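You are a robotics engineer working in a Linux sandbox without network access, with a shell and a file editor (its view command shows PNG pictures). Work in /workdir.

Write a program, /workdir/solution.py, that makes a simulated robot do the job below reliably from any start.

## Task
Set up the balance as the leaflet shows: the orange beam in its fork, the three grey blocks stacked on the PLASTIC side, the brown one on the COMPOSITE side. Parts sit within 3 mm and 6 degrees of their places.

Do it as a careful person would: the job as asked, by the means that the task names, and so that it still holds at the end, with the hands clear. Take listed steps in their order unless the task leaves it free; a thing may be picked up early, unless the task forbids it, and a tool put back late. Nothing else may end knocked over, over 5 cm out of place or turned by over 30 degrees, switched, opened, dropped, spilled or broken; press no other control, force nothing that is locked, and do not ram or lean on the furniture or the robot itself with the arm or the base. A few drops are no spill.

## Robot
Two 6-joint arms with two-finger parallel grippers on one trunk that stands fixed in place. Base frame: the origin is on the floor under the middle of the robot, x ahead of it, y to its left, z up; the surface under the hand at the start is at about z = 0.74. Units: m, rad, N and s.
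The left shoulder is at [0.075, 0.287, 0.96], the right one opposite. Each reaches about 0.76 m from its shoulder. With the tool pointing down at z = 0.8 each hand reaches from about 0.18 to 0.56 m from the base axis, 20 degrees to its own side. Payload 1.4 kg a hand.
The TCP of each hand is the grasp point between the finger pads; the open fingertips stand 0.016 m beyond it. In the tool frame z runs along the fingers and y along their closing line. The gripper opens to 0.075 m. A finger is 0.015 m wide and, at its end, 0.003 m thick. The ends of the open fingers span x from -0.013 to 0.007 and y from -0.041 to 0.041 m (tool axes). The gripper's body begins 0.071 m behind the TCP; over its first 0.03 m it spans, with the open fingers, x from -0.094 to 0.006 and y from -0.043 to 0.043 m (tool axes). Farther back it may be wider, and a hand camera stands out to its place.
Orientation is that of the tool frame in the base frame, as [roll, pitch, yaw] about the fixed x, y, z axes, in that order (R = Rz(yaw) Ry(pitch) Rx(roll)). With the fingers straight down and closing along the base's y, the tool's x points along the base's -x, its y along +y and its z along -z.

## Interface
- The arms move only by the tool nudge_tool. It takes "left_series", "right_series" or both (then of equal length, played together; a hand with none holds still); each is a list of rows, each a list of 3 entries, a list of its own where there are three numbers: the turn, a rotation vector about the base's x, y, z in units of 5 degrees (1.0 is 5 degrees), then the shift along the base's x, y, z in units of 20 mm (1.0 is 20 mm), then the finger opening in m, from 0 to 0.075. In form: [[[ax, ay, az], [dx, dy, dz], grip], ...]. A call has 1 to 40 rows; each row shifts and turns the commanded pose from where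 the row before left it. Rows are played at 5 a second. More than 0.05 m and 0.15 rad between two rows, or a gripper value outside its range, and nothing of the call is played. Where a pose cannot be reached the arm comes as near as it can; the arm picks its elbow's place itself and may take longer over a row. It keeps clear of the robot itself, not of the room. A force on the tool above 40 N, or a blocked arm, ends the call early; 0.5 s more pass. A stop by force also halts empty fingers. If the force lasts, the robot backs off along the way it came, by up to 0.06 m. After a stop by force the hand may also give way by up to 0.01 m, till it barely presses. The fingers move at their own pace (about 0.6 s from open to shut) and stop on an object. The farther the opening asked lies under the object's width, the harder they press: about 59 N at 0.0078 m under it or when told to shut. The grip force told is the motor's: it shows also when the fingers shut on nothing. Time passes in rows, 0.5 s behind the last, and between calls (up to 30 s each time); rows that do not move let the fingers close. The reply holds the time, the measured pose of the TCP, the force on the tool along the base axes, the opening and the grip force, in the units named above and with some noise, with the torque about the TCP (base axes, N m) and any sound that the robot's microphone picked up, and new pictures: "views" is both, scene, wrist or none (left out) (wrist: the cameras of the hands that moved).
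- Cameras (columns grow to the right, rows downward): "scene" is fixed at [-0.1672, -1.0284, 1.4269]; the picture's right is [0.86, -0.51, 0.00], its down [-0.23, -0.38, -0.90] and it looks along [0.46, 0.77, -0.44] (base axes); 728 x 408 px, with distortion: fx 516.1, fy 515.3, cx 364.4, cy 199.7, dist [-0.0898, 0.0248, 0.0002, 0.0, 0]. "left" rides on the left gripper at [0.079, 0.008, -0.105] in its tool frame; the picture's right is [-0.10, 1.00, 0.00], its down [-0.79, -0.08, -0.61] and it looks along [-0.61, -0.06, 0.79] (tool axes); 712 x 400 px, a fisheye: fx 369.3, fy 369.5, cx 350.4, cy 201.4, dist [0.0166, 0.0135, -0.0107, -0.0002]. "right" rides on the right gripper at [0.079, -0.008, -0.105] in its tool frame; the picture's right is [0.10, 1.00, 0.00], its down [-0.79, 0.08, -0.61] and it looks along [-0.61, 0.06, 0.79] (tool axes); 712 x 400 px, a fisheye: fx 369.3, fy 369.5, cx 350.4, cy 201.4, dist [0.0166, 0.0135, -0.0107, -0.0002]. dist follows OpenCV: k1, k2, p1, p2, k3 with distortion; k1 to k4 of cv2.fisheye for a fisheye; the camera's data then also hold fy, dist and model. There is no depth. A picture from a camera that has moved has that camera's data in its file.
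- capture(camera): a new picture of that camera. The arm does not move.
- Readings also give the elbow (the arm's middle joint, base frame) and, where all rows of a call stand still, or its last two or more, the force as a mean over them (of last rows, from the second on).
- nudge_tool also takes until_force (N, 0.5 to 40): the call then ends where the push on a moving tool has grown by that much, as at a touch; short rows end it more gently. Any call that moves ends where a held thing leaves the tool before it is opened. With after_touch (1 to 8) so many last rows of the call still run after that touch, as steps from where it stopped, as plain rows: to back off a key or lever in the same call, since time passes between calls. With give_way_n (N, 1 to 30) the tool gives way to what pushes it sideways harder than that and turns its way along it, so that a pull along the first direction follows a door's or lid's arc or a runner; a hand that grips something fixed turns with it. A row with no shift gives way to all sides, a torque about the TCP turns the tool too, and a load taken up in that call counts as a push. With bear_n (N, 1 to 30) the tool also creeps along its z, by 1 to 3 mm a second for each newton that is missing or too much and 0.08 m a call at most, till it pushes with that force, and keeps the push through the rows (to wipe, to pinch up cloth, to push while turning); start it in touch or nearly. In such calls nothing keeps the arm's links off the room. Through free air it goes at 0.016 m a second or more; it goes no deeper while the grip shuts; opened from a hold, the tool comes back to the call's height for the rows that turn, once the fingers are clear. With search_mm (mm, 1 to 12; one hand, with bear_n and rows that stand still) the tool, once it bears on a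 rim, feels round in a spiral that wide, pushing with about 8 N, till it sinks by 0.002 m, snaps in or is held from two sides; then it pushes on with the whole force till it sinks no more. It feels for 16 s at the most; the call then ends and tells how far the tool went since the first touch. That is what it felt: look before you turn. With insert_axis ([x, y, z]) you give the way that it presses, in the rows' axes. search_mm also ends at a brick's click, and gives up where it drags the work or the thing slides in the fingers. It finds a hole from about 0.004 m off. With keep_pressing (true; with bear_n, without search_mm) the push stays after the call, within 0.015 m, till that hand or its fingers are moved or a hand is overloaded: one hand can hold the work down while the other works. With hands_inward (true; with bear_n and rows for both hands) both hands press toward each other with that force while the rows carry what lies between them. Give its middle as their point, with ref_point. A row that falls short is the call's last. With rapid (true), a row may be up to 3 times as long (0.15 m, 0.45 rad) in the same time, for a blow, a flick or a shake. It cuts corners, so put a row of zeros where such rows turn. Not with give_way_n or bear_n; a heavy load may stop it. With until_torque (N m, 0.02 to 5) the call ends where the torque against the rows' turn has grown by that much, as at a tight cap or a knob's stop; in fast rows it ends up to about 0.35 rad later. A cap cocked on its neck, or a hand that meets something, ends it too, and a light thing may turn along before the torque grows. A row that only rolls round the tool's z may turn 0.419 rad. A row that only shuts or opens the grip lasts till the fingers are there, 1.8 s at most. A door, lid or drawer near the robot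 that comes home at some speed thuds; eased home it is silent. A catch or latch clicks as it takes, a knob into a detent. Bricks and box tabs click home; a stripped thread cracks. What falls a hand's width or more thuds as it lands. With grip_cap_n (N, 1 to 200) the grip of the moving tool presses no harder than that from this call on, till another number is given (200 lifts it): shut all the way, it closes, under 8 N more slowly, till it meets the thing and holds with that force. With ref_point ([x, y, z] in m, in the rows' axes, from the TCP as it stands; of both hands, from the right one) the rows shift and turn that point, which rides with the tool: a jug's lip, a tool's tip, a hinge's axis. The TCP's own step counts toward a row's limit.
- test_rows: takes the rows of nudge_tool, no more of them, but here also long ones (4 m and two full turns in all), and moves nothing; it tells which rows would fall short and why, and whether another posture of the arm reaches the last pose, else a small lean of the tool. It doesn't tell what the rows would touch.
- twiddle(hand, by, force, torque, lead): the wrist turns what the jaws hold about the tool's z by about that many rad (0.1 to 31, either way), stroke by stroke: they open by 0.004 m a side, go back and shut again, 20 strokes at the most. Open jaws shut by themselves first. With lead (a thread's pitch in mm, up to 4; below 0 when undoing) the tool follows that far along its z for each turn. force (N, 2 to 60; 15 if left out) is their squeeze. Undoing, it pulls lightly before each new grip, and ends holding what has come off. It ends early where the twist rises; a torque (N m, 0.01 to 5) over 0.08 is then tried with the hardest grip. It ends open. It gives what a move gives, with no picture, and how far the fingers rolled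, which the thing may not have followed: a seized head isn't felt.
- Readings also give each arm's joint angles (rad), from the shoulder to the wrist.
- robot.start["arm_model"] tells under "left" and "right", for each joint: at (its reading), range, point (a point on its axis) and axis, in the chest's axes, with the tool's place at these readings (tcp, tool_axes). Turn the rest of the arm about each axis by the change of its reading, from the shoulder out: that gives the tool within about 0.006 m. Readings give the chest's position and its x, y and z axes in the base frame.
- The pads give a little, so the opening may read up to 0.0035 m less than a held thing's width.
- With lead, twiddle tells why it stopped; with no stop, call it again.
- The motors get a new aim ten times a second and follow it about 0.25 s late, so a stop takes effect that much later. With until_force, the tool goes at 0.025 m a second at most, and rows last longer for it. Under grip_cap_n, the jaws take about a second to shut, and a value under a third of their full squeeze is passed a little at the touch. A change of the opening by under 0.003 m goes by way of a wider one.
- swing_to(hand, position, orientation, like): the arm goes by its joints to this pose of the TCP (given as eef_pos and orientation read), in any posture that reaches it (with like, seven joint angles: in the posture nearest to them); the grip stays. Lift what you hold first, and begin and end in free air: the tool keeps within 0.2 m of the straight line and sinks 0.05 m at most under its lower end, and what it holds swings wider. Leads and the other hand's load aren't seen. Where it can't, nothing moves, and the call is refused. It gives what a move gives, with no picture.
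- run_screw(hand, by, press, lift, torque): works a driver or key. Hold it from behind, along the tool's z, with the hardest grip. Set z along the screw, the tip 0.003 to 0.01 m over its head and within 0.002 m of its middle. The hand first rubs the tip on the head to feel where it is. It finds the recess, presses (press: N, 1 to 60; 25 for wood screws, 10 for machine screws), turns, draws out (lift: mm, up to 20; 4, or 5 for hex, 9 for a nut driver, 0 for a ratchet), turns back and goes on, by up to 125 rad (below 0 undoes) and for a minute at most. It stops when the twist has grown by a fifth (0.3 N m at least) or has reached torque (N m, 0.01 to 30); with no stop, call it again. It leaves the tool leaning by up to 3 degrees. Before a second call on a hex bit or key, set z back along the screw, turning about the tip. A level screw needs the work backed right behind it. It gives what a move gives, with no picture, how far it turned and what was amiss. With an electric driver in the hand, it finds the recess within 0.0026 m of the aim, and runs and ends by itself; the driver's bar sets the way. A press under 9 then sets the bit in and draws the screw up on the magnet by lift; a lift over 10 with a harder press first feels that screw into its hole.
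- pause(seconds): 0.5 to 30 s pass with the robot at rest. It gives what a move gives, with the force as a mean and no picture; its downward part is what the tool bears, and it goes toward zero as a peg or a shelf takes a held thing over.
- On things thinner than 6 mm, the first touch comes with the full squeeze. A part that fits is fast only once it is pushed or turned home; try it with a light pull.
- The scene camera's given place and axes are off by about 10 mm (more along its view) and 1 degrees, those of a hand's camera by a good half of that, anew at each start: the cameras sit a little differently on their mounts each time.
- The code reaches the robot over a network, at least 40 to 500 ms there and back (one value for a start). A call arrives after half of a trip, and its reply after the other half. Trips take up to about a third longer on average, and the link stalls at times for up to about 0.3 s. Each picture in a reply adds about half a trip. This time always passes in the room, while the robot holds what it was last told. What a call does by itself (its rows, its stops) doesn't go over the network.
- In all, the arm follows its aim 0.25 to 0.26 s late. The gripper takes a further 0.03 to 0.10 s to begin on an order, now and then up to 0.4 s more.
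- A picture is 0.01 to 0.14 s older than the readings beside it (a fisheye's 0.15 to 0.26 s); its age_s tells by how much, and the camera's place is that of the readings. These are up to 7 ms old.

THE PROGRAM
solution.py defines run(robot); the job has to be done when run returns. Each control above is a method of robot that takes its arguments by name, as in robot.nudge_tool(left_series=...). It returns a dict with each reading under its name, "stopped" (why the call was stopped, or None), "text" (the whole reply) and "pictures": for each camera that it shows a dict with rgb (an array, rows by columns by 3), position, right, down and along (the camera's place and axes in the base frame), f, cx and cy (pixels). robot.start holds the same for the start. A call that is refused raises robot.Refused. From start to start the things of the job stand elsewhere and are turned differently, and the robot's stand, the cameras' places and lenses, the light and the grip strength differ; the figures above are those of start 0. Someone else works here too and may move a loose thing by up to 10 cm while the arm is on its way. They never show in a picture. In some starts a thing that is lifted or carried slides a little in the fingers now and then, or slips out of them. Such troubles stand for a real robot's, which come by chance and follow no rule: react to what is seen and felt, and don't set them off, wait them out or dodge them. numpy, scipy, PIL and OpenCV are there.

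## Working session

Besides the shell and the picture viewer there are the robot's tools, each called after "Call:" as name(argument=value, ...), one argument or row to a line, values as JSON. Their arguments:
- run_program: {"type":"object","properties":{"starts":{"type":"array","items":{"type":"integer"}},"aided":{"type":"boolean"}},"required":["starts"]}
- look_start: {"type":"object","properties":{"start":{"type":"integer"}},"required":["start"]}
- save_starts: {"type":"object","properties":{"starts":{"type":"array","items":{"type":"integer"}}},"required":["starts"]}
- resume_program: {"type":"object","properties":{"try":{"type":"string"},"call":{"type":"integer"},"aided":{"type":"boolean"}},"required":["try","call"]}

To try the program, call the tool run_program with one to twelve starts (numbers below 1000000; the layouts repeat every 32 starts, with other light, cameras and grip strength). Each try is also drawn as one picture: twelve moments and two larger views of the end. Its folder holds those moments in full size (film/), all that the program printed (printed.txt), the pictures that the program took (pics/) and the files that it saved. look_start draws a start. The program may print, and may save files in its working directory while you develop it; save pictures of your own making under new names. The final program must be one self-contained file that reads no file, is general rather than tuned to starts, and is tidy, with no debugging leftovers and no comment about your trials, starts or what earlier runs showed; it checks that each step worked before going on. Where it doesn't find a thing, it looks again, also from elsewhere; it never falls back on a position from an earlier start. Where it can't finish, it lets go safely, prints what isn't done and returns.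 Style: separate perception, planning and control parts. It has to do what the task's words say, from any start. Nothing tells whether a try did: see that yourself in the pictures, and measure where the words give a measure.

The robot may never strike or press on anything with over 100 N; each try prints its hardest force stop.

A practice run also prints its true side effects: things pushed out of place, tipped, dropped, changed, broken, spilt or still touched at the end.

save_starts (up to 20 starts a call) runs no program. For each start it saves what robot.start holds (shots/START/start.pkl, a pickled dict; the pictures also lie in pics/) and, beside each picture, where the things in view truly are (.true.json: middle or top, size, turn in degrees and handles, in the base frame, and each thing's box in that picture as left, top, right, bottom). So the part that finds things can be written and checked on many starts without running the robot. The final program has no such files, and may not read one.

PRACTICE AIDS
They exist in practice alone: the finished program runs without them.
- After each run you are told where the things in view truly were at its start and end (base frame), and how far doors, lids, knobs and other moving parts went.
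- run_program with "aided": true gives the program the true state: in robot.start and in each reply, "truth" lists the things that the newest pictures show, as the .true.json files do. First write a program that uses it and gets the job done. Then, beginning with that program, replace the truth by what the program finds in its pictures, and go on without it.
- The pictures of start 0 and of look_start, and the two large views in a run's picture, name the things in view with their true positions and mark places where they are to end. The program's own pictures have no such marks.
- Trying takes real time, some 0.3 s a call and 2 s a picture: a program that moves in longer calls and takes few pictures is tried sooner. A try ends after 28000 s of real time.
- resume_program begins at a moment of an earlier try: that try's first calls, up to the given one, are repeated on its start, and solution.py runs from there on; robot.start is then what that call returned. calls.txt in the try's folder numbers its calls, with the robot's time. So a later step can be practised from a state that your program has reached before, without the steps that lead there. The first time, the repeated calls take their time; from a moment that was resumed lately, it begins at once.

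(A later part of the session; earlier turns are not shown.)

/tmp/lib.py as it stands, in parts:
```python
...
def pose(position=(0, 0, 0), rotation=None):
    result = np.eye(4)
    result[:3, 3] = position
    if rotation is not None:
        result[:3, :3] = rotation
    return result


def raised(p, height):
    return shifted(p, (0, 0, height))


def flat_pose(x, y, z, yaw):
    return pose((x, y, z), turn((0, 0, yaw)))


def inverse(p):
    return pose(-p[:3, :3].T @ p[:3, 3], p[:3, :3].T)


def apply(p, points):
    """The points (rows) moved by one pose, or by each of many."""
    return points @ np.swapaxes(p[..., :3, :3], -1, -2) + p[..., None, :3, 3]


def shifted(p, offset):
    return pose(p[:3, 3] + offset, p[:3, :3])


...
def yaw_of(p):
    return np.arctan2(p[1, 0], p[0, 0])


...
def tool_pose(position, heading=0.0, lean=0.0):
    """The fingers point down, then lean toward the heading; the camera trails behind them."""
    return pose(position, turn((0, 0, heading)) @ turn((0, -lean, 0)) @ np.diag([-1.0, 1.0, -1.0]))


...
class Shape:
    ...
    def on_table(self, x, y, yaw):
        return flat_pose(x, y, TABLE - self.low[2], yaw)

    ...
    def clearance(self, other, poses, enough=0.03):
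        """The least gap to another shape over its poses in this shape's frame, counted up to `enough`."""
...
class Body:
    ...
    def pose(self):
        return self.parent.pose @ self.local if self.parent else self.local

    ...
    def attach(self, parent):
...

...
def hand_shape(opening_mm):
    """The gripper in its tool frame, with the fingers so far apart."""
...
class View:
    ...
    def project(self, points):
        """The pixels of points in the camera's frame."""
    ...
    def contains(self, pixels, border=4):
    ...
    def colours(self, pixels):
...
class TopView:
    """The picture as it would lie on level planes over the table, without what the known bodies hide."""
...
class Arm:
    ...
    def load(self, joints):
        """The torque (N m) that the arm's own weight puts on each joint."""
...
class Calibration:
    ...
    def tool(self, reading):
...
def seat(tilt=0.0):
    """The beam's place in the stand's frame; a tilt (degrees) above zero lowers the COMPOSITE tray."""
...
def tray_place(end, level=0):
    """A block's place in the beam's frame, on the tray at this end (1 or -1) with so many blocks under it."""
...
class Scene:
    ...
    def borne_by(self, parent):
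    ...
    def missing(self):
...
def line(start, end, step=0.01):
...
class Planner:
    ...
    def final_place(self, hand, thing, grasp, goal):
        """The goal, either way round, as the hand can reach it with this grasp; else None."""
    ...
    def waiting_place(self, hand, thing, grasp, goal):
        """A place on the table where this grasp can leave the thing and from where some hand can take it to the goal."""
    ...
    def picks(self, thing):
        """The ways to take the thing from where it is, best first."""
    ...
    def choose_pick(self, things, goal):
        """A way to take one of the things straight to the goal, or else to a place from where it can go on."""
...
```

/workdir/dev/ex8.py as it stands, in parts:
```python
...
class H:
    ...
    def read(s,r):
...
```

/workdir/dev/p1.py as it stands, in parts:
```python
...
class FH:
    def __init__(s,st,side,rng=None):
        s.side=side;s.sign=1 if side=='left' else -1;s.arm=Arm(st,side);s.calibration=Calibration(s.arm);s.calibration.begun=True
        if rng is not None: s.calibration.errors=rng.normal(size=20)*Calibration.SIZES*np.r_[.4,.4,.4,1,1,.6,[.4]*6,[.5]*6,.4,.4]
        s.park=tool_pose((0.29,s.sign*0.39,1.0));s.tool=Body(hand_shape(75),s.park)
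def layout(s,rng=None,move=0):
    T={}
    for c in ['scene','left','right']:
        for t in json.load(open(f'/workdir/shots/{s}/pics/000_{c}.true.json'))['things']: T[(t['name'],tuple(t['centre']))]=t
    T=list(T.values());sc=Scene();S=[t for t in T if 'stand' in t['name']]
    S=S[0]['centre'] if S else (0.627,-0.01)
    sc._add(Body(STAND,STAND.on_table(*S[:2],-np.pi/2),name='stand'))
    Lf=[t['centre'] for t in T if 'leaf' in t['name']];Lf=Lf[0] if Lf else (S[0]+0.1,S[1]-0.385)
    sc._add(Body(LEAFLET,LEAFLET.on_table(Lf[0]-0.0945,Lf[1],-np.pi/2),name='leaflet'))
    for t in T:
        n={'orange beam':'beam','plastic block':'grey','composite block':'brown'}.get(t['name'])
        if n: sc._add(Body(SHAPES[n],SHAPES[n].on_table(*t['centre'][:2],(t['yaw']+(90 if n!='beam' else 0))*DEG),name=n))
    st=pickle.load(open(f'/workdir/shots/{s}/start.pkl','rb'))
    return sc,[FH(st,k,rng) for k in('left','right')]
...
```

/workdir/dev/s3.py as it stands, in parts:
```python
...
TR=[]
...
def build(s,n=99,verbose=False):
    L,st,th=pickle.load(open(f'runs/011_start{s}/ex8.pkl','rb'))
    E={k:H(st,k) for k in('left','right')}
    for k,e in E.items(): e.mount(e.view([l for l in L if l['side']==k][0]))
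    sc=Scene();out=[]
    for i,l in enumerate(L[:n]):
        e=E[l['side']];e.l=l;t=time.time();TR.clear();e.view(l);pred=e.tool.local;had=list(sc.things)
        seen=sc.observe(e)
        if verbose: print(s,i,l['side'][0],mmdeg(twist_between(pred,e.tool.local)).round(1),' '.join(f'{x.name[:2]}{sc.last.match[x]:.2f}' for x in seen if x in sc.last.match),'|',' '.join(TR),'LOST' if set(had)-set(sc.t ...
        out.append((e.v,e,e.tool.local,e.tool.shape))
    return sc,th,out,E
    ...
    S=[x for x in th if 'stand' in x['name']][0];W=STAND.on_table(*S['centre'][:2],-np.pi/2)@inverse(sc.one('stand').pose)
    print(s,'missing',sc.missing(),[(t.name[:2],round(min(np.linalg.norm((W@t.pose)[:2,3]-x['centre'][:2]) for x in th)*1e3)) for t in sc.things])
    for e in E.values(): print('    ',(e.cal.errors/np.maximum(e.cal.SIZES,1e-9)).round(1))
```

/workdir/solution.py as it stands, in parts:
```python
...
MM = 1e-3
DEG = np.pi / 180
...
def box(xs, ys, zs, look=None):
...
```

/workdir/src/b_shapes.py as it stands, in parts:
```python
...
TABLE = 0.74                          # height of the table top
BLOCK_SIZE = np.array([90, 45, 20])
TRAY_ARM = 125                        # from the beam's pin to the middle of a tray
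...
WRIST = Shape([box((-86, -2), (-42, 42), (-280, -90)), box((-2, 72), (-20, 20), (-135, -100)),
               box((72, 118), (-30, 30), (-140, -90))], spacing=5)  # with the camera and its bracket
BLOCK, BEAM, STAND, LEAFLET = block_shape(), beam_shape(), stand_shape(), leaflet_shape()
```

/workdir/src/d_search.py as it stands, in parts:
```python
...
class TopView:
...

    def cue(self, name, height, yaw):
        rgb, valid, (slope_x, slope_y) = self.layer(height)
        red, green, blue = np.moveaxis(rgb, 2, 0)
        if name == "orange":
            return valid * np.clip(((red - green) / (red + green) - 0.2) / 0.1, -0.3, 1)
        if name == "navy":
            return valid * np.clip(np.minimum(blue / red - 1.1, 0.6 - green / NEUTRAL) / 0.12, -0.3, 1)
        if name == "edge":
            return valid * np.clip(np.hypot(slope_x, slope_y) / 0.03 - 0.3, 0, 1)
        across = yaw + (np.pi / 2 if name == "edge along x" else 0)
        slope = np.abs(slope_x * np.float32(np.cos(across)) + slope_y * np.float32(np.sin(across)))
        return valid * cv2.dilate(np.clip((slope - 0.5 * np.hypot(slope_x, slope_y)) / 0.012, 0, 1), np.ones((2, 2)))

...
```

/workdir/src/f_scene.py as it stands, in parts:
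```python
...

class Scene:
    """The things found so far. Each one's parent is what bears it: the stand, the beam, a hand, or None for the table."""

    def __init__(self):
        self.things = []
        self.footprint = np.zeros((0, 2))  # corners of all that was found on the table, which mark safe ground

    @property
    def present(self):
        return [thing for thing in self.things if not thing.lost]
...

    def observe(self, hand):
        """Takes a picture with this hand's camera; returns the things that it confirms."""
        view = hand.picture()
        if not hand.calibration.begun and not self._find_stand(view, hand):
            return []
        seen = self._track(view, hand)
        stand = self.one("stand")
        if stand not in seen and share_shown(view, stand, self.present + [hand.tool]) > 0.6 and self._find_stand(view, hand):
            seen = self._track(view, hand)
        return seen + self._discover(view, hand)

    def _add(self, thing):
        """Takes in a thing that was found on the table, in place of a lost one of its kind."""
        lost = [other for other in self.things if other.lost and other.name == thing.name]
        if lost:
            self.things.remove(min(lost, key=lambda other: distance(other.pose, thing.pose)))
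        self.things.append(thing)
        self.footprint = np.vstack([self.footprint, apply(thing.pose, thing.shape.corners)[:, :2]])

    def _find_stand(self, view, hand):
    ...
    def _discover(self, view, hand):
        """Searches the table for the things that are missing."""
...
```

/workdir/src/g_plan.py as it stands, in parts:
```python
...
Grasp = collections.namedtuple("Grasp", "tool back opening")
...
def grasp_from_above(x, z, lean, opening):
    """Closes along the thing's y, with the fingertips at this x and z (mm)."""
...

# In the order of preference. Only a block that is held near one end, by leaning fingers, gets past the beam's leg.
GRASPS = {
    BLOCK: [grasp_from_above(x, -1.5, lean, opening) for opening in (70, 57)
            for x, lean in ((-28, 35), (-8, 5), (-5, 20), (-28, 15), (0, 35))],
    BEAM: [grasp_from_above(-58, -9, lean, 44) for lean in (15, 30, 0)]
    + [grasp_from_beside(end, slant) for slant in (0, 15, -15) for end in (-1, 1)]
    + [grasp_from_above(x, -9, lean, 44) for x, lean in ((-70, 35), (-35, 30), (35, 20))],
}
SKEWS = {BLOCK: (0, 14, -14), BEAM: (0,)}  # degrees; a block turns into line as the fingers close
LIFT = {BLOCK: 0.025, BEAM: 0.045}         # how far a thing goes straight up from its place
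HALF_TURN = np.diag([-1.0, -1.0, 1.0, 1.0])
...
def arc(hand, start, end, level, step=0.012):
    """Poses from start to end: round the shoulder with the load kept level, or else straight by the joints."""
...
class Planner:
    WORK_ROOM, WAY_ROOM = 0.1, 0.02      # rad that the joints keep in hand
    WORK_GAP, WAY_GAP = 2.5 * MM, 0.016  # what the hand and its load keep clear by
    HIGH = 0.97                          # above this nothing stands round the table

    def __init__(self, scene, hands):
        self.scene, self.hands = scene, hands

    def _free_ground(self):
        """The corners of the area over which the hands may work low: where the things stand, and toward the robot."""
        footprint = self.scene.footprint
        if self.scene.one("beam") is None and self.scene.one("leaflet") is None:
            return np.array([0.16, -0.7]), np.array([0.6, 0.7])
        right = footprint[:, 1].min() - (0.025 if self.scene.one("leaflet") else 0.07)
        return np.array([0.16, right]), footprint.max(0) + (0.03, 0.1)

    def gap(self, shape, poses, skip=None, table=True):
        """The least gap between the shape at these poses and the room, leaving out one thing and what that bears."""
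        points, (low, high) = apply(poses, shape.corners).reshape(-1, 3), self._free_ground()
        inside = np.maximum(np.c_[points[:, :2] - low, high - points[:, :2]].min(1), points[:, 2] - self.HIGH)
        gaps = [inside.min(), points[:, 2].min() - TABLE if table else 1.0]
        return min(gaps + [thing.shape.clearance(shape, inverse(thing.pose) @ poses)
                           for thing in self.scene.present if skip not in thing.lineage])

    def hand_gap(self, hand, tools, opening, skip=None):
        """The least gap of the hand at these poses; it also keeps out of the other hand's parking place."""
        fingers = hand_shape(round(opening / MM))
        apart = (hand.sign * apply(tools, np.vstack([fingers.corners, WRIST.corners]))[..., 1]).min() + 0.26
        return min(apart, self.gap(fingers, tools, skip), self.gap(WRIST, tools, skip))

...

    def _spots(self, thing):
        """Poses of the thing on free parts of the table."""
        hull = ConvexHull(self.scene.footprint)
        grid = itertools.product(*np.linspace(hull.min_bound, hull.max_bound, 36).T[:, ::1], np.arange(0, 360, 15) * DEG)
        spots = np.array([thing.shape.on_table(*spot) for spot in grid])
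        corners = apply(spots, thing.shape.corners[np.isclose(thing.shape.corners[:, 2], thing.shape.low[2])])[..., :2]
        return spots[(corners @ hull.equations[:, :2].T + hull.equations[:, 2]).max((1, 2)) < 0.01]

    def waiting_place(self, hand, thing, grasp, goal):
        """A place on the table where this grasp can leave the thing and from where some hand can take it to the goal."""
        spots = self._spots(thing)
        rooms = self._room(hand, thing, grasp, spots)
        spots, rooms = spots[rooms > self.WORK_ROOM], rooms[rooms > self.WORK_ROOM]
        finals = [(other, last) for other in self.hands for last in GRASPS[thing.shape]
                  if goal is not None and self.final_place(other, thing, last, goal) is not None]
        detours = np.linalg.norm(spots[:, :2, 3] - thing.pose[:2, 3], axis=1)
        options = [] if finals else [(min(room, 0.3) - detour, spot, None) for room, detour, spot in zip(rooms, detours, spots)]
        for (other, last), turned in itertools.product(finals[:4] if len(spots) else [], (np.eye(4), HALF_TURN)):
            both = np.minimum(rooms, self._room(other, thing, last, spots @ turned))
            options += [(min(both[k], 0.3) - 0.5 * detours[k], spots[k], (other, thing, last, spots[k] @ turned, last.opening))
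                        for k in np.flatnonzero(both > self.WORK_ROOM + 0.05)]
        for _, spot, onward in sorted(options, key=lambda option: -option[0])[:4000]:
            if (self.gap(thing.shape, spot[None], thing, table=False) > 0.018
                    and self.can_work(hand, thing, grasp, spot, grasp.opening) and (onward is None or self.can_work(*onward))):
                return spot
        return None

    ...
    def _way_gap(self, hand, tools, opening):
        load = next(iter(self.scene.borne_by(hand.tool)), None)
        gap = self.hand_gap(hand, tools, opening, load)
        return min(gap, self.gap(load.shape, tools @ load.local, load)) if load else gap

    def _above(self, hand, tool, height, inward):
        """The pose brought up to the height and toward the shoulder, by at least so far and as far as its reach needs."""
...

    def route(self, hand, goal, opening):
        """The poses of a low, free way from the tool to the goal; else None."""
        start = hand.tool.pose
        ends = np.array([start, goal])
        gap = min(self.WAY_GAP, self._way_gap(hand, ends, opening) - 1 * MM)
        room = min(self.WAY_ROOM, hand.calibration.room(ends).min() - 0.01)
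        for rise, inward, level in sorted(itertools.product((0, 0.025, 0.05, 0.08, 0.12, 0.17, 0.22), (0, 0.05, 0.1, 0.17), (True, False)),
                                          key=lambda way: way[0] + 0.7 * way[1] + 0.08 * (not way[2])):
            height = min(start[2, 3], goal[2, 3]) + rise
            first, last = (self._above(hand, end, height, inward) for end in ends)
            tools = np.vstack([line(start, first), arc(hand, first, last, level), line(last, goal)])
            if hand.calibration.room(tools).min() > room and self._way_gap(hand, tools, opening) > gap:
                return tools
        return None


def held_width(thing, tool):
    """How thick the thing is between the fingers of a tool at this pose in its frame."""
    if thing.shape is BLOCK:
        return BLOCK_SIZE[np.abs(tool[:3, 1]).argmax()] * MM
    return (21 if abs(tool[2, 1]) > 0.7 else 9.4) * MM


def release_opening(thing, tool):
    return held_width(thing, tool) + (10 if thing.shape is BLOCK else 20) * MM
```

```bash
cd /workdir; python - <<'E'
import re
s=open('dev/s3.py').read()
s=s.replace("""' '.join(f'{x.name[:2]}{sc.last.match[x]:.2f}' for x in seen if x in sc.last.match),'|',' '.join(TR),'LOST' if set(had)-set(sc.things) else ''""","""' '.join(x.name[:2] for x in seen),'LOST' if any(t.lost for t in sc.things) else ''""")
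open('dev/s3.py','w').write(s)
E
cd /workdir; cat > dev/s4.py <<'E'
from s3 import *
ims=[]
for s in (0,8,21,23):
    sc,th,out,E=build(s,8);print(s,sc.missing(),sc.one('stand').pose[:2,3])
    xs=np.arange(1.1,0.05,-0.002);ys=np.arange(1.0,-0.8,-0.002)
    grid=np.stack(np.meshgrid(xs,ys,[TABLE],indexing='ij'),-1)[:,:,0]
    im=np.zeros(grid.shape,np.float32);best=np.full(grid.shape[:2],1e9)
    for v,e,loc,sh in out:
        e.tool.local=loc;P=apply(inverse(v.camera.pose),grid);u=v.project(P);ok=v.contains(u)&(P[...,2]>0)
        tv=TopView(v,[e.tool]);ok&=cv2.remap(tv.free,u.astype(np.float32),None,cv2.INTER_NEAREST)>0
        d=np.where(ok,np.linalg.norm(P,axis=2),1e9);m=d<best;im[m]=v.colours(u)[m];best=np.minimum(best,d)
    im=np.clip(im,0,255).astype(np.uint8).copy();S=sc.one('stand').pose[:2,3]
    for k in range(-8,9):
        cv2.line(im,(int((1-S[1]-k*.1)/.002),0),(int((1-S[1]-k*.1)/.002),len(xs)),(0,255,255) if k else (255,0,0),1)
        cv2.line(im,(0,int((1.1-S[0]-k*.1)/.002)),(len(ys),int((1.1-S[0]-k*.1)/.002)),(0,255,255) if k else (255,0,0),1)
    ims.append(im)
cv2.imwrite('/tmp/a.png',np.vstack([np.hstack(ims[:2]),np.hstack(ims[2:])])[...,::-1])
E
python dev/s4.py
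```

```text
0 [] [0.53 0.16]
8 [] [0.48 0.04]
21 [] [0.59 0.04]
23 [] [0.63 0.14]
```

View /tmp/a.png

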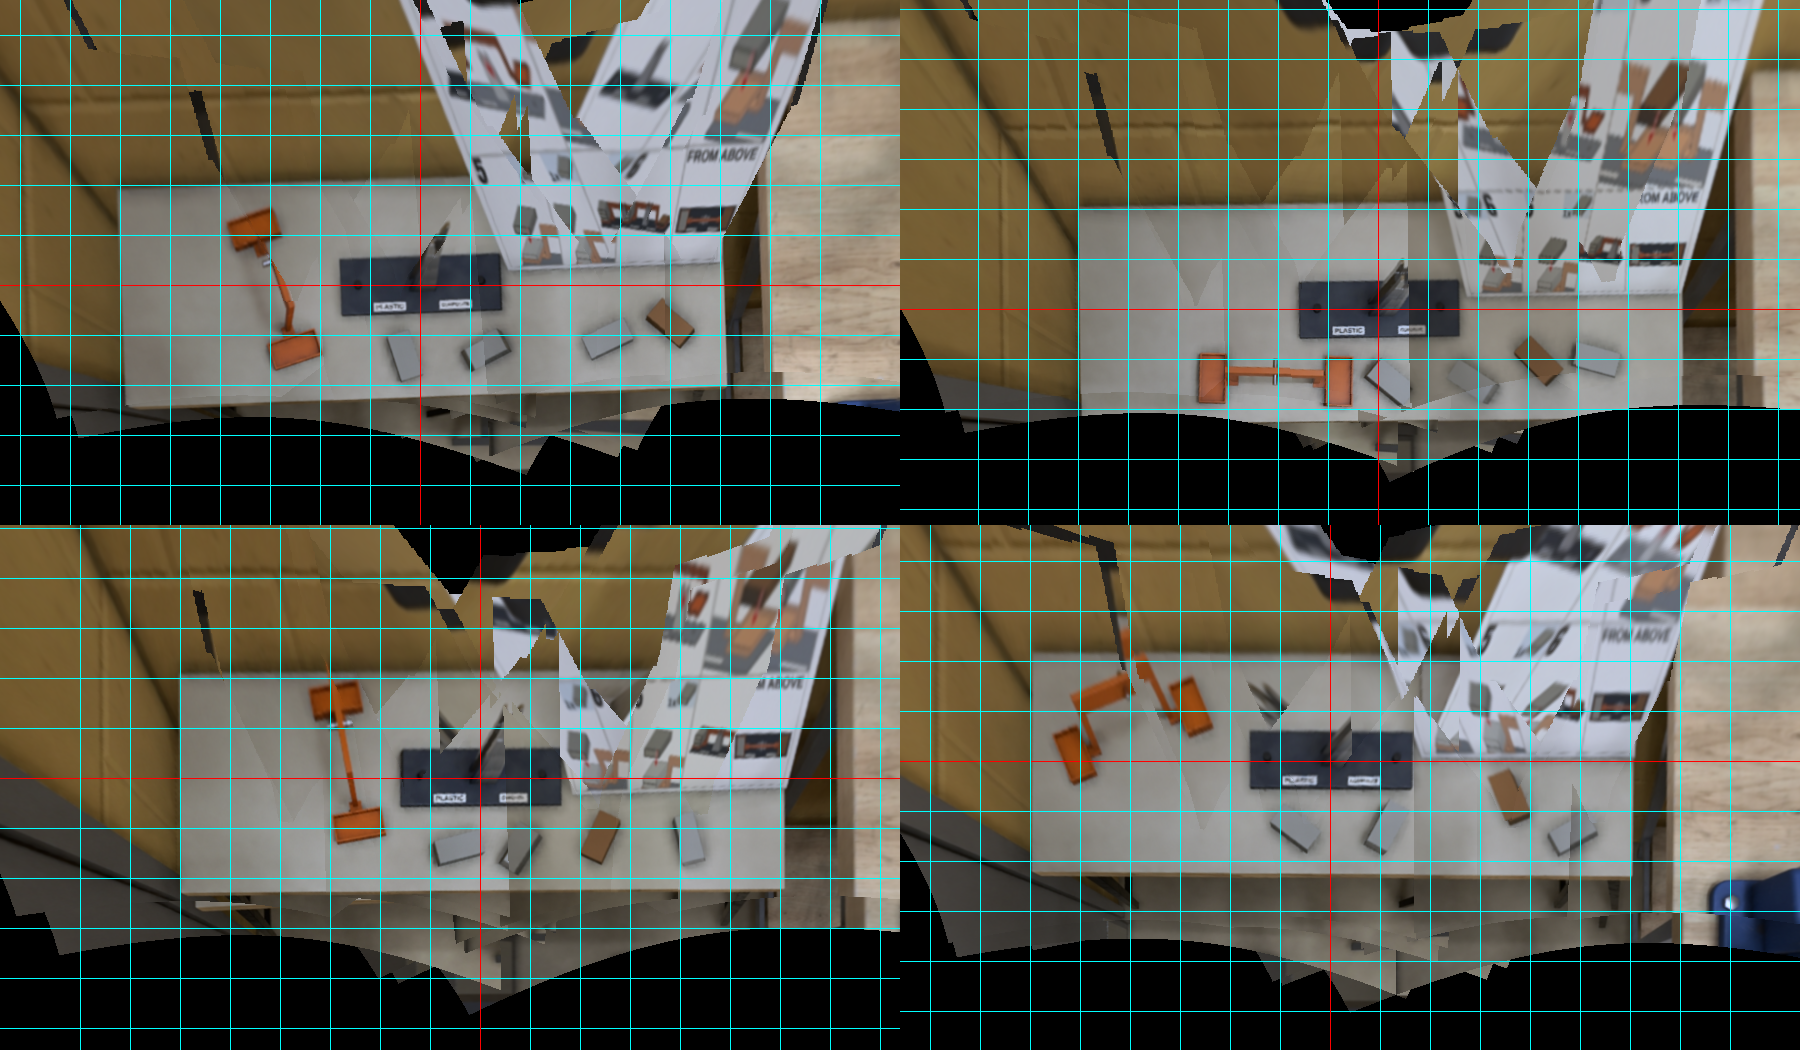

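```bash
cd /workdir; ls runs/011_start0 runs/011_start0/pics | head -40; head -12 runs/011_start0/calls.txt | cut -c1-250; cat runs/011_start0/printed.txt | head -20; python - <<'E'
import pickle,glob
L,st,th=pickle.load(open('runs/011_start0/ex8.pkl','rb'))
print(st.keys());print(L[0].keys());print(L[0]['text']);print({k:(v if k!='rgb' else 0) for k,v in L[0]['pictures']['left'].items()});print(L[0]['truth'])
E
grep -h -i -r "short" runs/*/printed.txt | cut -c1-400 | head -5; du -sh runs; df -h /workdir | tail -1
```

```text
runs/011_start0:
calls.txt
ex8.pkl
film
film.png
pics
printed.txt
solution.py

runs/011_start0/pics:
000_left.json
000_left.png
000_right.json
000_right.png
000_scene.json
000_scene.png
004_left.json
004_left.png
006_left.json
006_left.png
008_left.json
008_left.png
011_left.json
011_left.png
013_right.json
013_right.png
015_right.json
015_right.png
018_right.json
018_right.png
020_right.json
020_right.png
024_left.json
024_left.png
028_left.json
028_left.png
031_left.json
031_left.png
035_left.json
035_left.png
1 3.8 s nudge_tool
2 7.8 s nudge_tool
3 7.8 s capture
4 9.7 s nudge_tool
5 9.7 s capture
6 12.7 s nudge_tool
7 12.8 s capture
8 14.2 s nudge_tool
9 14.3 s capture
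10 15.7 s nudge_tool
11 15.8 s capture
12 17.8 s nudge_tool
far time_s: 9.7
left_eef_pos: [0.3418, 0.4326, 1.022]
left_orientation: [3.131, 0.009, -3.137]
left_wrist_force: [-1.2, -2.3, 0.0]
left_moment: [0.03, 0.02, 0.11]
left_width: 0.0
left_finger_force: 39.7
left_joint angles: [-0.384, 0.316, 0.0, 1.288, 1.525, 1.578, -0.379]
left_elbow: [0.1563, 0.3388, 1.2
far time_s: 12.7
left_eef_pos: [0.3424, 0.2336, 1.02]
left_orientation: [-3.138, -0.009, 3.14]
left_wrist_force: [3.2, 0.3, 2.0]
left_mean force: [2.05, 0.63, 0.71]
left_moment: [-0.01, 0.02, -0.05]
left_width: 0.0
left_finger_force: 40.0
left_joint angles: [0.197, 0.255, 0.0, 1.377, 1.517, 1.566, 0.197
far time_s: 14.2
left_eef_pos: [0.351, 0.1953, 1.0228]
dict_keys(['stopped', 'text', 'time_s', 'left_eef_pos', 'left_orientation', 'left_wrist_force', 'left_moment', 'left_width', 'left_finger_force', 'left_joint angles', 'left_elbow', 'right_eef_pos', 'right_orientation', 'right_wrist_force', 'right_moment', 'right_width', 'right_finger_force', 'right_joint angles', 'right_elbow', 'chest position', 'chest axes', 'truth', 'pictures', 'arm_model'])
dict_keys(['stopped', 'text', 'taken', 'truth', 'pictures', 'side', 'tag', 'opening'])
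taken
{'position': array([0.222 , 0.4087, 1.123 ]), 'right': array([0.0969, 0.9952, 0.0073]), 'down': array([ 0.7909, -0.0814,  0.6066]), 'along': array([ 0.6043, -0.0529, -0.795 ]), 'f': 369.3, 'cx': 350.4, 'cy': 201.4, 'fy': 369.5, 'dist': array([ 0.0166,  0.0135, -0.0107, -0.0002]), 'model': 'fisheye', 'age_s': 0.188, 'rgb': 0}
[{'name': 'orange beam', 'centre': [0.529, 0.431, 0.781], 'size': [0.303, 0.098, 0.083], 'yaw': -164.0, 'tilt': 0, 'foot_top_z': [0.74, 0.823]}, {'name': 'plastic block', 'centre': [0.392, 0.015, 0.75], 'size': [0.045, 0.09, 0.02], 'yaw': 25.0, 'tilt': 0, 'foot_top_z': [0.74, 0.76]}, {'name': 'plastic block', 'centre': [0.405, -0.225, 0.75], 'size': [0.045, 0.09, 0.02], 'yaw': -157.0, 'tilt': 0, 'foot_top_z': [0.74, 0.76]}, {'name': 'plastic block', 'centre': [0.386, 0.178, 0.75], 'size': [0.045, 0.09, 0.02], 'yaw': -74.0, 'tilt': 0, 'foot_top_z': [0.74, 0.76]}, {'name': 'composite block', 'centre': [0.431, -0.35, 0.75], 'size': [0.045, 0.09, 0.02], 'yaw': 138.0, 'tilt': 0, 'foot_top_z': [0.74, 0.76]}, {'name': 'vice jaw', 'centre': [0.132, -0.63, 0.95], 'moves': 'slides', 'axis': [-1.0, 0.0, 0.0], 'now': -0.0, 'shut_open': [0.0, 0.08]}, {'name': 'vice screw bar', 'centre': [0.058, -0.63, 0.926], 'handles': [[0.056, -0.63, 0.926]], 'moves': 'turns', 'axis': [-1.0, 0.0, 0.0], 'pivot': [0.074, -0.63, 0.926], 'now': -0.0, 'shut_open': [0.0, 200.0]}, {'name': 'balance leaflet', 'centre': [0.646, -0.245, 0.873], 'size': [0.42, 0.193, 0.265], 'yaw': -90.0, 'tilt': 0, 'foot_top_z': [0.74, 1.005]}, {'name': 'balance stand', 'centre': [0.527, 0.14, 0.796], 'size': [0.32, 0.11, 0.112], 'yaw': -90.0, 'tilt': 0, 'foot_top_z': [0.74, 0.852]}]
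531M	runs
/dev/vda        252G  2.1G   80G   3% /
```

```bash
cd /workdir; mkdir -p bak; cp -r src bak/src_0; python - <<'E'
import re
def sub(f,a,b,n=1):
    s=open(f).read();assert s.count(a)>=1,(f,a);open(f,'w').write(s.replace(a,b) if n==0 else s.replace(a,b,n))
sub('src/d_search.py','''    def cue(self, name, height, yaw):''','''    def bare_table(self):
        """The points of the table's plane that show its colour."""
        rgb, valid, _ = self.layer(0)
        shade = np.log(rgb / NEUTRAL)
        i, j = np.nonzero((valid > 0) & (np.abs(shade).max(2) < 0.35) & (np.ptp(shade, axis=2) < 0.13))
        return np.c_[self.XS[i], self.YS[j], np.full(len(i), TABLE)]

    def cue(self, name, height, yaw):''')
sub('src/f_scene.py','''class Scene:
''','''class Ground:
    """The rectangle of table that is known to be there: under the things found, and as far out as it was seen bare."""

    CELL, MIDDLE = 0.01, 150

    def __init__(self, frame):
        self.frame = frame
        self.bare = np.zeros((2 * self.MIDDLE, 2 * self.MIDDLE), bool)
        self.box = np.full((2, 2), self.MIDDLE)

    @property
    def bounds(self):
        """The low and the high corner, in the ground's frame."""
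        return (self.box - self.MIDDLE) * self.CELL

    def _cells(self, points):
        return np.round(apply(inverse(self.frame), points)[:, :2] / self.CELL).astype(int) + self.MIDDLE

    def add_thing(self, thing):
        cells = np.vstack([self.box, self._cells(apply(thing.pose, thing.shape.corners))])
        self.box = np.array([cells.min(0), cells.max(0)])

    def add_bare(self, points):
        self.bare[tuple(self._cells(points).T)] = True
        for axis, (end, way) in itertools.product((0, 1), enumerate((-1, 1))):
            strips = np.moveaxis(self.bare, axis, 0)[:, slice(*self.box[:, 1 - axis])].mean(1)
            while strips[self.box[end, axis] + way * np.arange(2, 7)].max() > 0.7:
                self.box[end, axis] += way

    def inset(self, points, widened_to=None):
        """How far the points lie inside the rectangle, which may be widened to reach one more point."""
        corners = self.bounds if widened_to is None else np.vstack([self.bounds, apply(inverse(self.frame), widened_to)[:, :2]])
        flat = apply(inverse(self.frame), points)[..., :2]
        return np.minimum(flat - corners.min(0), corners.max(0) - flat).min(-1)


class Scene:
''')
sub('src/f_scene.py','''        self.footprint = np.zeros((0, 2))  # corners of all that was found on the table, which mark safe ground
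''','''        self.ground = None
''')
sub('src/f_scene.py','''        self.footprint = np.vstack([self.footprint, apply(thing.pose, thing.shape.corners)[:, :2]])
''','''        self.ground = self.ground or Ground(thing.pose)
        self.ground.add_thing(thing)
''')
sub('src/f_scene.py','''    def observe(self, hand):
        """Takes a picture with this hand's camera; returns the things that it confirms."""
''','''    def observe(self, hand, surveying=False):
        """Takes a picture with this hand's camera; returns the things that it confirms."""
''')
sub('src/f_scene.py','''        return seen + self._discover(view, hand)
''','''        seen += self._discover(view, hand)
        if surveying:
            self.ground.add_bare(TopView(view, self.present + [hand.tool]).bare_table())
        return seen
''')
E
python - <<'E'
s=open('/workdir/dev/s3.py').read()
s=s.replace("seen=sc.observe(e)","seen=sc.observe(e,i<8)").replace("print(s,'missing',sc.missing(),","print(s,'missing',sc.missing(),sc.ground.bounds.ravel(),")
open('/workdir/dev/s3.py','w').write(s)
E
cd /workdir; (OMP_NUM_THREADS=1 python dev/s3.py "[0,3,8,10,13,17]" > /tmp/a.txt 2>&1 & OMP_NUM_THREADS=1 python dev/s3.py "[20,21,23,25,28,31]" > /tmp/b.txt 2>&1; wait); cat /tmp/a.txt /tmp/b.txt
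```

```text
0 missing [] [-0.58 -0.21  0.6   0.19] [('st', 0), ('be', 3), ('gr', 2), ('gr', 2), ('le', 95), ('br', 4), ('gr', 5)]
     [-1.  -0.1 -0.   0.3 -1.4 -0.7  0.   0.5  0.2  0.6  0.1 -0.   0.1  0.6 -0.  -0.1 -0.6  0.4 -0.1  0.1]
     [ 0.6  0.  -0.3  0.1  0.4  0.5  0.  -0.  -0.1 -0.   0.  -0.  -0.1  0.  -0.2  0.4 -0.   0.4  0.7  0.1]
3 missing ['leaflet'] [-0.59 -0.21  0.59  0.2 ] [('st', 0), ('be', 2), ('gr', 5), ('gr', 3), ('br', 1), ('gr', 3)]
     [-0.1  0.3  0.3  1.2 -0.7  0.4  0.   0.   0.1 -0.2  0.  -0.   0.2  0.4 -0.8  0.1 -0.6 -0.5  0.   0.9]
     [-0.3  0.1 -0.1 -0.5 -0.9 -0.3  0.   0.5 -0.2  0.3  0.1  0.   0.5 -0.  -0.6 -0.  -0.4 -0.3 -1.   0.7]
8 missing [] [-0.59 -0.2   0.59  0.2 ] [('st', 0), ('be', 3), ('gr', 5), ('gr', 5), ('br', 5), ('gr', 0), ('le', 94)]
     [-0.3  0.3 -0.4  0.9 -0.1 -0.1  0.   0.3 -0.1 -0.   0.  -0.  -0.  -0.6  0.5 -0.2 -0.7  0.3  0.2  0.1]
     [ 0.5  0.1 -0.2 -1.   1.8 -0.5  0.   0.2  0.1 -0.   0.2  0.   0.8  0.  -1.6 -0.3 -0.1 -0.4 -0.1  0.1]
10 missing [] [-0.58 -0.21  0.61  0.19] [('st', 0), ('be', 3), ('gr', 3), ('le', 93), ('br', 3), ('gr', 4), ('gr', 4)]
     [-0.2  0.2  0.1 -1.2 -0.4 -0.3  0.  -0.5  0.2 -0.3  0.  -0.   0.   0.2 -0.5 -0.4 -0.5  0.2 -0.6 -0.1]
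     [ 0.1  0.  -0.2  0.6  0.2 -1.3  0.   0.4 -0.2  0.3  0.1  0.   0.6 -0.2  0.  -0.  -0.3 -0.9  0.3 -0.1]
13 missing [] [-0.59 -0.2   0.6   0.2 ] [('st', 0), ('gr', 3), ('gr', 4), ('br', 4), ('le', 95), ('gr', 5), ('be', 4)]
     [ 0.  -0.  -0.4 -0.7  0.4 -0.3  0.   0.5  0.4  0.7 -0.   0.   0.7  0.8 -0.3  0.2 -0.3 -0.1 -0.2 -0.4]
     [-0.  -0.1 -0.6 -1.8 -0.4 -1.   0.   0.7 -0.2 -0.1  0.  -0.   0.3  0.3  0.2  0.1 -0.2 -0.8 -0.9 -0.5]
17 missing [] [-0.58 -0.21  0.6   0.19] [('st', 0), ('gr', 3), ('le', 94), ('be', 2), ('br', 4), ('gr', 4), ('gr', 4)]
     [-0.5 -0.1  0.5  0.9 -0.3 -0.2  0.   0.1  0.2  0.2 -0.  -0.  -0.1 -0.  -0.3 -0.2 -0.7  0.2  0.4 -0. ]
     [ 0.5 -0.   0.6  2.1  0.7 -0.4  0.  -0.2  0.2  0.2  0.  -0.  -0.3 -0.  -0.6  0.3 -0.  -0.2  1.7  0. ]
20 missing [] [-0.59 -0.21  0.6   0.2 ] [('st', 0), ('gr', 4), ('br', 3), ('gr', 3), ('be', 3), ('gr', 3), ('le', 93)]
     [-0.2 -0.   0.1  0.1  0.9 -0.4  0.  -0.2  0.   0.   0.   0.  -0.1 -0.1 -0.   0.1 -0.4  0.4  0.5 -0.7]
     [ 0.2 -0.1 -0.2 -0.6 -0.3 -1.3  0.   0.5 -0.1 -0.2  0.1 -0.   0.5 -0.1 -0.7 -0.3 -0.3 -0.9  0.8 -0.7]
21 missing [] [-0.59 -0.21  0.61  0.2 ] [('st', 0), ('gr', 5), ('be', 2), ('gr', 4), ('br', 2), ('gr', 2), ('le', 95)]
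     [-0.   0.2 -0.3 -1.2  1.2 -0.4  0.   0.1  0.  -0.5  0.1  0.   0.2  0.1 -0.6 -0.1 -0.7  0.3 -0.1 -0.4]
     [ 0.2  0.1 -0.1 -0.1  0.4 -1.2  0.   0.5 -0.1 -0.1  0.   0.   0.9 -0.4 -1.4 -0.1 -0.4 -0.8  0.8 -0.2]
23 missing [] [-0.58 -0.21  0.61  0.2 ] [('st', 0), ('be', 3), ('gr', 5), ('gr', 5), ('le', 92), ('gr', 6), ('br', 7)]
     [ 0.1 -0.2 -1.   1.7 -0.4  0.7  0.   2.9  0.   6.4 -0.  -0.  -0.7 -1.5 -0.9 -0.8 -1.   0.1  0.   0.7]
     [-0.3 -0.5  0.3  0.7 -0.5 -0.6  0.   0.5  0.3  0.9  0.1 -0.   0.6 -0.  -0.8 -0.  -0.4 -0.5  0.1  0.1]
25 missing [] [-0.59 -0.22  0.6   0.18] [('st', 0), ('be', 8), ('gr', 4), ('br', 5), ('le', 94), ('gr', 6), ('gr', 2)]
     [-0.3  0.3 -0.9 -1.8  0.  -0.7  0.   0.3 -0.3 -0.2  0.   0.  -0.   0.   0.1  0.4 -0.5  0.5 -1.4 -0.1]
     [ 0.3 -0.1 -0.   1.   0.4 -0.3  0.   0.4 -0.  -0.   0.  -0.   0.4  0.1 -0.2  0.2 -0.3 -0.2  0.6 -0.1]
28 missing [] [-0.59 -0.21  0.61  0.2 ] [('st', 0), ('be', 1), ('gr', 3), ('gr', 5), ('br', 3), ('gr', 1), ('le', 86)]
     [ 1.   0.2 -0.2 -0.3  0.9  1.   0.   0.3  0.1  0.1  0.1  0.  -0.2 -0.1 -0.8  0.  -0.4 -0.7 -0.4  0.6]
     [-0.7 -0.3 -0.3  0.9  0.8  0.6  0.   1.  -0.3  1.7 -0.1  0.   0.8  0.7 -0.  -0.3 -0.4  0.1 -1.3  0.4]
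31 missing [] [-0.59 -0.21  0.6   0.2 ] [('st', 0), ('be', 7), ('gr', 3), ('br', 1), ('gr', 2), ('gr', 3), ('le', 94)]
     [-0.  -0.1 -0.1 -0.9  0.5 -0.2  0.   0.  -0.  -0.   0.   0.   0.   0.   0.3 -0.1 -0.5  0.1 -0.3  0. ]
     [-0.   0.  -0.1  0.4  0.1 -0.9  0.   0.4 -0.   0.3  0.3 -0.   1.  -0.2 -0.6  0.   0.  -0.6  0.4  0.1]
```

```bash
cd /workdir; python - <<'E'
def sub(f,a,b,n=1):
    s=open(f).read();assert s.count(a)>=1,(f,a);open(f,'w').write(s.replace(a,b) if n==0 else s.replace(a,b,n))
def between(f,a,b,new):
    s=open(f).read();i=s.index(a);j=s.index(b,i);open(f,'w').write(s[:i]+new+s[j:])
f='src/g_plan.py'
between(f,'''    WORK_ROOM, WAY_ROOM''','''    def hand_gap''','''    WORK_ROOM, WAY_ROOM = 0.1, 0.02      # rad that the joints keep in hand
    WORK_GAP, WAY_GAP = 2.5 * MM, 0.022  # what the hand and its load keep clear by
    HIGH = 0.96                          # above this nothing stands round the table
    BEFORE_ROBOT = np.array([[0.15, 0, 0]])

    def __init__(self, scene, hands):
        self.scene, self.hands = scene, hands

    def gap(self, shape, poses, skip=None, table=True):
        """The least gap between the shape at these poses and the room, leaving out one thing and what that bears."""
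        points = apply(poses, shape.corners).reshape(-1, 3)
        inside = np.maximum(self.scene.ground.inset(points, self.BEFORE_ROBOT), points[:, 2] - self.HIGH)
        gaps = [inside.min(), points[:, 2].min() - TABLE if table else 1.0]
        return min(gaps + [thing.shape.clearance(shape, inverse(thing.pose) @ poses)
                           for thing in self.scene.present if skip not in thing.lineage])

''')
between(f,'''    def _spots(self''','''    def waiting_place''','''    def _spots(self, thing):
        """Poses of the thing all over the table."""
        ground = self.scene.ground
        grid = np.stack(np.meshgrid(*(np.arange(*span, 0.02) for span in ground.bounds.T), [0]), -1).reshape(-1, 3)
        spots = np.tile([thing.shape.on_table(0, 0, yaw) for yaw in np.arange(0, 360, 10) * DEG], (len(grid), 1, 1, 1))
        spots[..., :2, 3] = apply(ground.frame, grid)[:, None, :2]
        spots = spots.reshape(-1, 4, 4)
        corners = np.array(list(itertools.product(*zip(thing.shape.low, thing.shape.high))))
        return spots[ground.inset(apply(spots, corners)).min(1) > 0.02]

''')
between(f,'''    def route(self''','''def held_width''','''    def route(self, hand, goal, opening):
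        """Two stretches of poses, up from the tool and across, on a low, free way that ends over the goal; else None."""
        start, loaded = hand.tool.pose, bool(self.scene.borne_by(hand.tool))
        ends = np.array([start, goal])
        end_gaps = [min(self.WAY_GAP, self._way_gap(hand, end[None], opening) - 1 * MM) for end in ends]
        room = min(self.WAY_ROOM, hand.calibration.room(ends).min() - 0.01)
        ways = itertools.product((0, 0.015, 0.03, 0.05, 0.08, 0.12, 0.17, 0.22), (0, 0.04, 0.08, 0.13, 0.18), (True, False))
        for rise, inward, level in sorted(ways, key=lambda way: way[0] + 0.7 * way[1] + 0.08 * (not way[2])):
            first, last = (self._above(hand, end, ends[:, 2, 3].min() + rise, inward) for end in ends)
            up, across, down = line(start, first), arc(hand, first, last, level), line(last, goal)
            if (hand.calibration.room(np.vstack([up, across, down])).min() > room
                    and all(self._way_gap(hand, tools, opening) > gap
                            for tools, gap in zip((up, down, across), end_gaps + [self.WAY_GAP]))):
                return up, across
        return None


''')
sub(f,"start, loaded = hand.tool.pose, bool(self.scene.borne_by(hand.tool))","start = hand.tool.pose")
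sub(f,'''        return min(gap, self.gap(load.shape, tools @ load.local, load)) if load else gap
''','''        if load is None:
            return gap
        carried = tools @ load.local
        return min(gap, self.gap(load.shape, carried, load), self.scene.ground.inset(carried[:, :3, 3]).min())
''')
sub(f,"LIFT = {BLOCK: 0.025, BEAM: 0.045}         # how","LIFT = {BLOCK: 0.025, BEAM: 0.035}         # how")
s=open('dev/p1.py').read()
s=s.replace("    st=pickle.load","    sc.ground.box=np.array([[-59,-21],[60,20]])+150\n    st=pickle.load")
s=s.replace("h.park","h.park").replace("s.park=tool_pose((0.29,s.sign*0.39,1.0))","s.park=tool_pose((0.29,s.sign*0.39,1.0))")
open('dev/p1.py','w').write(s)
E
(OMP_NUM_THREADS=1 timeout 560 python dev/p1.py "range(0,32,2)" > /tmp/p1a.txt 2>&1 &  OMP_NUM_THREADS=1 timeout 560 python dev/p1.py "range(1,32,2)" > /tmp/p1b.txt 2>&1; wait); cat /tmp/p1a.txt /tmp/p1b.txt
```

```text
0 [0.53 0.14] l0 r1s>r0 l0 l0s l0 18
2 [ 0.58 -0.01] l4 r0 l0 l0 r0>l0 15
4 [ 0.53 -0.06] l9 r0 r0 r0 l0 12
6 [ 0.63 -0.01] l4 r0 l0 l0 r0>l0 16
8 [0.48 0.04] l0 r0 l0s r0>l0 l1 22
10 [0.63 0.09] NOPICK r0 l0 r0>l0 r0>l0 22
12 [0.58 0.14] l0>l6 r0 l0 l0 r0>l0 21
14 [ 0.53 -0.01] l1 r0 l0 r0>l0 r0>l0 33
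16 [0.53 0.04] NOPICK r0 l0 l0 l0 13
18 [0.63 0.09] l1>l4 r0 l0 l0 r0>l0 21
20 [ 0.63 -0.06] l3 r0 l0 r0>l0 r0>l0 22
22 [ 0.53 -0.01] l1 r0 l0 l0 r0>l0 26
24 [0.58 0.04] l0>l4 r0 l0 l0 r0>l0 24
26 [ 0.58 -0.01] l4 r0 l0 r0>l0 r0>l0 24
28 [ 0.53 -0.01] l1 r0 l0 l0 r0>l0 23
30 [ 0.58 -0.01] l0>l8 r0 l0 r0>l0 r0>l0 28
1 [0.63 0.04] l4 r0 l0 r0>l0 r0>l0 18
3 [ 0.48 -0.06] l1 r1>r0 r0 r0s l1>r0 20
5 [ 0.48 -0.06] l1 r0 l0 r0 l0 11
7 [0.48 0.04] l0 r1>l0 r0>l0 r0>l0 l1 34
9 [0.53 0.09] l0 r0 l0 l0 r0>l0 23
11 [0.53 0.04] l1 r0 l0 l0 r1>l0 25
13 [0.48 0.04] l0 r1>r0 l0 l0 r1>l0 31
15 [0.53 0.09] l0 r1>l0 l0 l0 r0>l0 29
17 [0.63 0.09] l4 r0 l0 r0>l0 r0>l0 24
19 [0.63 0.04] l4 r0 l0 r1>l0 l4s 20
21 [0.58 0.04] l0>l4 r0 l0 l0 r0>l0 24
23 [0.63 0.14] l6 r0>l0 l0 l0 r0>l0 22
25 [ 0.63 -0.01] l4 r0 l0 r0>l0 r0s>l0 22
27 [0.53 0.04] l1 l0! l0 r0>l0 r0>l0 34
29 [0.48 0.14] l0 r0 l0 l0 r0>l0 25
31 [ 0.58 -0.06] l4 r0 l0 r0>l5 r0>l5 20
```

```bash
cd /workdir; python - <<'E'
def sub(f,a,b,n=1):
    s=open(f).read();assert s.count(a)>=1,(f,a);open(f,'w').write(s.replace(a,b) if n==0 else s.replace(a,b,n))
f='src/g_plan.py'
sub(f,'''# In the order of preference.''','''def grasp_on_tray(end, lean):
    """Closes on the long walls of one of the beam's trays."""
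    tool, back, opening = grasp_from_above(-33, -69.5, lean, 70)
    across = flat_pose(end * TRAY_ARM * MM, 0, 0, np.pi / 2)
    return Grasp(across @ tool, across[:3, :3] @ back, opening)


# In the order of preference.''')
sub(f,'''((-70, 35), (-35, 30), (35, 20))],''','''((-70, 35), (-35, 30), (35, 20))]
    + [grasp_on_tray(end, 35) for end in (-1, 1)],''')
sub(f,'''    if thing.shape is BLOCK:
        return BLOCK_SIZE[np.abs(tool[:3, 1]).argmax()] * MM
    return (21 if abs(tool[2, 1]) > 0.7 else 9.4) * MM
''','''    return WIDTHS[thing.shape][np.abs(tool[:3, 1]).argmax()] * MM
''')
sub(f,'''SKEWS = {''','''WIDTHS = {BLOCK: BLOCK_SIZE, BEAM: (52.9, 9.4, 21)}  # between the fingers, as they close along x, y or z
SKEWS = {''')
sub(f,"(10 if thing.shape is BLOCK else 20) * MM","(10 if thing.shape is BLOCK else 18) * MM")
E
cat > dev/p4.py <<'E'
from p1 import *
for g in GRASPS[BEAM]:
    P=line(g.tool,shifted(g.tool,g.back),0.003)
    print([round(1e3*BEAM.clearance(s,P),1) for s in (hand_shape(round(g.opening*1e3)),WRIST)],round(1e3*(apply(g.tool,WRIST.corners)[:,2].min()+.072),1))
E
python dev/p4.py; (OMP_NUM_THREADS=1 timeout 560 python dev/p1.py "[10,12,16,18]" > /tmp/p1a.txt 2>&1 &  OMP_NUM_THREADS=1 timeout 560 python dev/p1.py "[21,24,30,27]" > /tmp/p1b.txt 2>&1; wait); cat /tmp/p1a.txt /tmp/p1b.txt
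```

```text
[np.float64(16.3), np.float64(30.0)] 136.3
[np.float64(16.3), np.float64(30.0)] 98.5
[np.float64(16.4), np.float64(30.0)] 169.0
[np.float64(9.1), np.float64(30.0)] 29.5
[np.float64(9.1), np.float64(30.0)] 29.5
[np.float64(11.0), np.float64(30.0)] 29.5
[np.float64(3.2), np.float64(19.8)] 29.5
[np.float64(3.2), np.float64(19.8)] 29.5
[np.float64(10.9), np.float64(30.0)] 29.5
[np.float64(16.3), np.float64(30.0)] 85.3
[np.float64(16.3), np.float64(30.0)] 98.5
[np.float64(16.3), np.float64(30.0)] 124.1
[np.float64(7.2), np.float64(30.0)] 24.8
[np.float64(7.2), np.float64(30.0)] 24.8
10 [0.63 0.09] l12 r0 l0 r0>l0 r0>l0 20
12 [0.58 0.14] l13 r0 l0 l0 r0>l0 16
16 [0.53 0.04] l12 r0 l0 l0 l0 14
18 [0.63 0.09] l1>l4 r0 l0 l0 r0>l0 18
21 [0.58 0.04] l0>l0>l12 r0 l0 l0 r0>l0 21
24 [0.58 0.04] l12 r0 l0 l0 r0>l0 17
30 [ 0.58 -0.01] l12 r0 l0 r0>l0 r0>l0 23
27 [0.53 0.04] l1 l0! l0 r0>l0 r0>l0 28
```

```bash
cd /workdir; cat > dev/p5.py <<'E'
from p1 import *
sc,H=layout(21);P=Planner(sc,H);t=sc.one('beam');goal=sc.one('stand').pose@seat()
pk=P.choose_pick([t],goal);h,t,g,tu=pk;t.local=t.local@tu
print([(o.side,i) for o in H for i,l in enumerate(GRASPS[BEAM]) if P.final_place(o,t,l,goal) is not None])
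pl=P.waiting_place(h,t,g,goal);print(pl[:3,3],np.degrees(yaw_of(pl)));t.local=pl
print([(p.hand.side,[x is p.grasp for x in GRASPS[BEAM]].index(True)) for p in P.picks(t)])
sc,H=layout(27);P=Planner(sc,H);b=sc.one('beam');b.local=sc.one('stand').pose@seat();b.attach(sc.one('stand'))
t=sc.one('brown');goal=b.pose@tray_place(1);pk=P.choose_pick([t],goal);h,t,g,tu=pk;t.local=t.local@tu
print(t.pose[:3,3],np.degrees(yaw_of(t.pose)))
T=t.pose@shifted(g.tool,g.back);print(P.route(h,T,g.opening) is None,P._way_gap(h,T[None],g.opening),h.calibration.room([T]))
h.tool.local=t.pose@g.tool;t.attach(h.tool);h.tool.local=raised(h.tool.local,.025);pl=P.final_place(h,t,g,goal);T2=raised(pl@g.tool,.025)
print(P.route(h,T2,.045) is None,P._way_gap(h,T2[None],.045),h.calibration.room([T2]))
E
python dev/p5.py
```

```text
[('left', 4), ('left', 6), ('left', 12), ('right', 3), ('right', 5), ('right', 8), ('right', 13)]
[0.59 0.31 0.81] -30.00000000000003
[('left', 0), ('left', 1), ('left', 8), ('left', 9), ('left', 10), ('left', 12)]
[ 0.37 -0.13  0.75] -31.0
False 0.016001199174213998 [1.12]
True 0.007969091277953682 [0.26]
```

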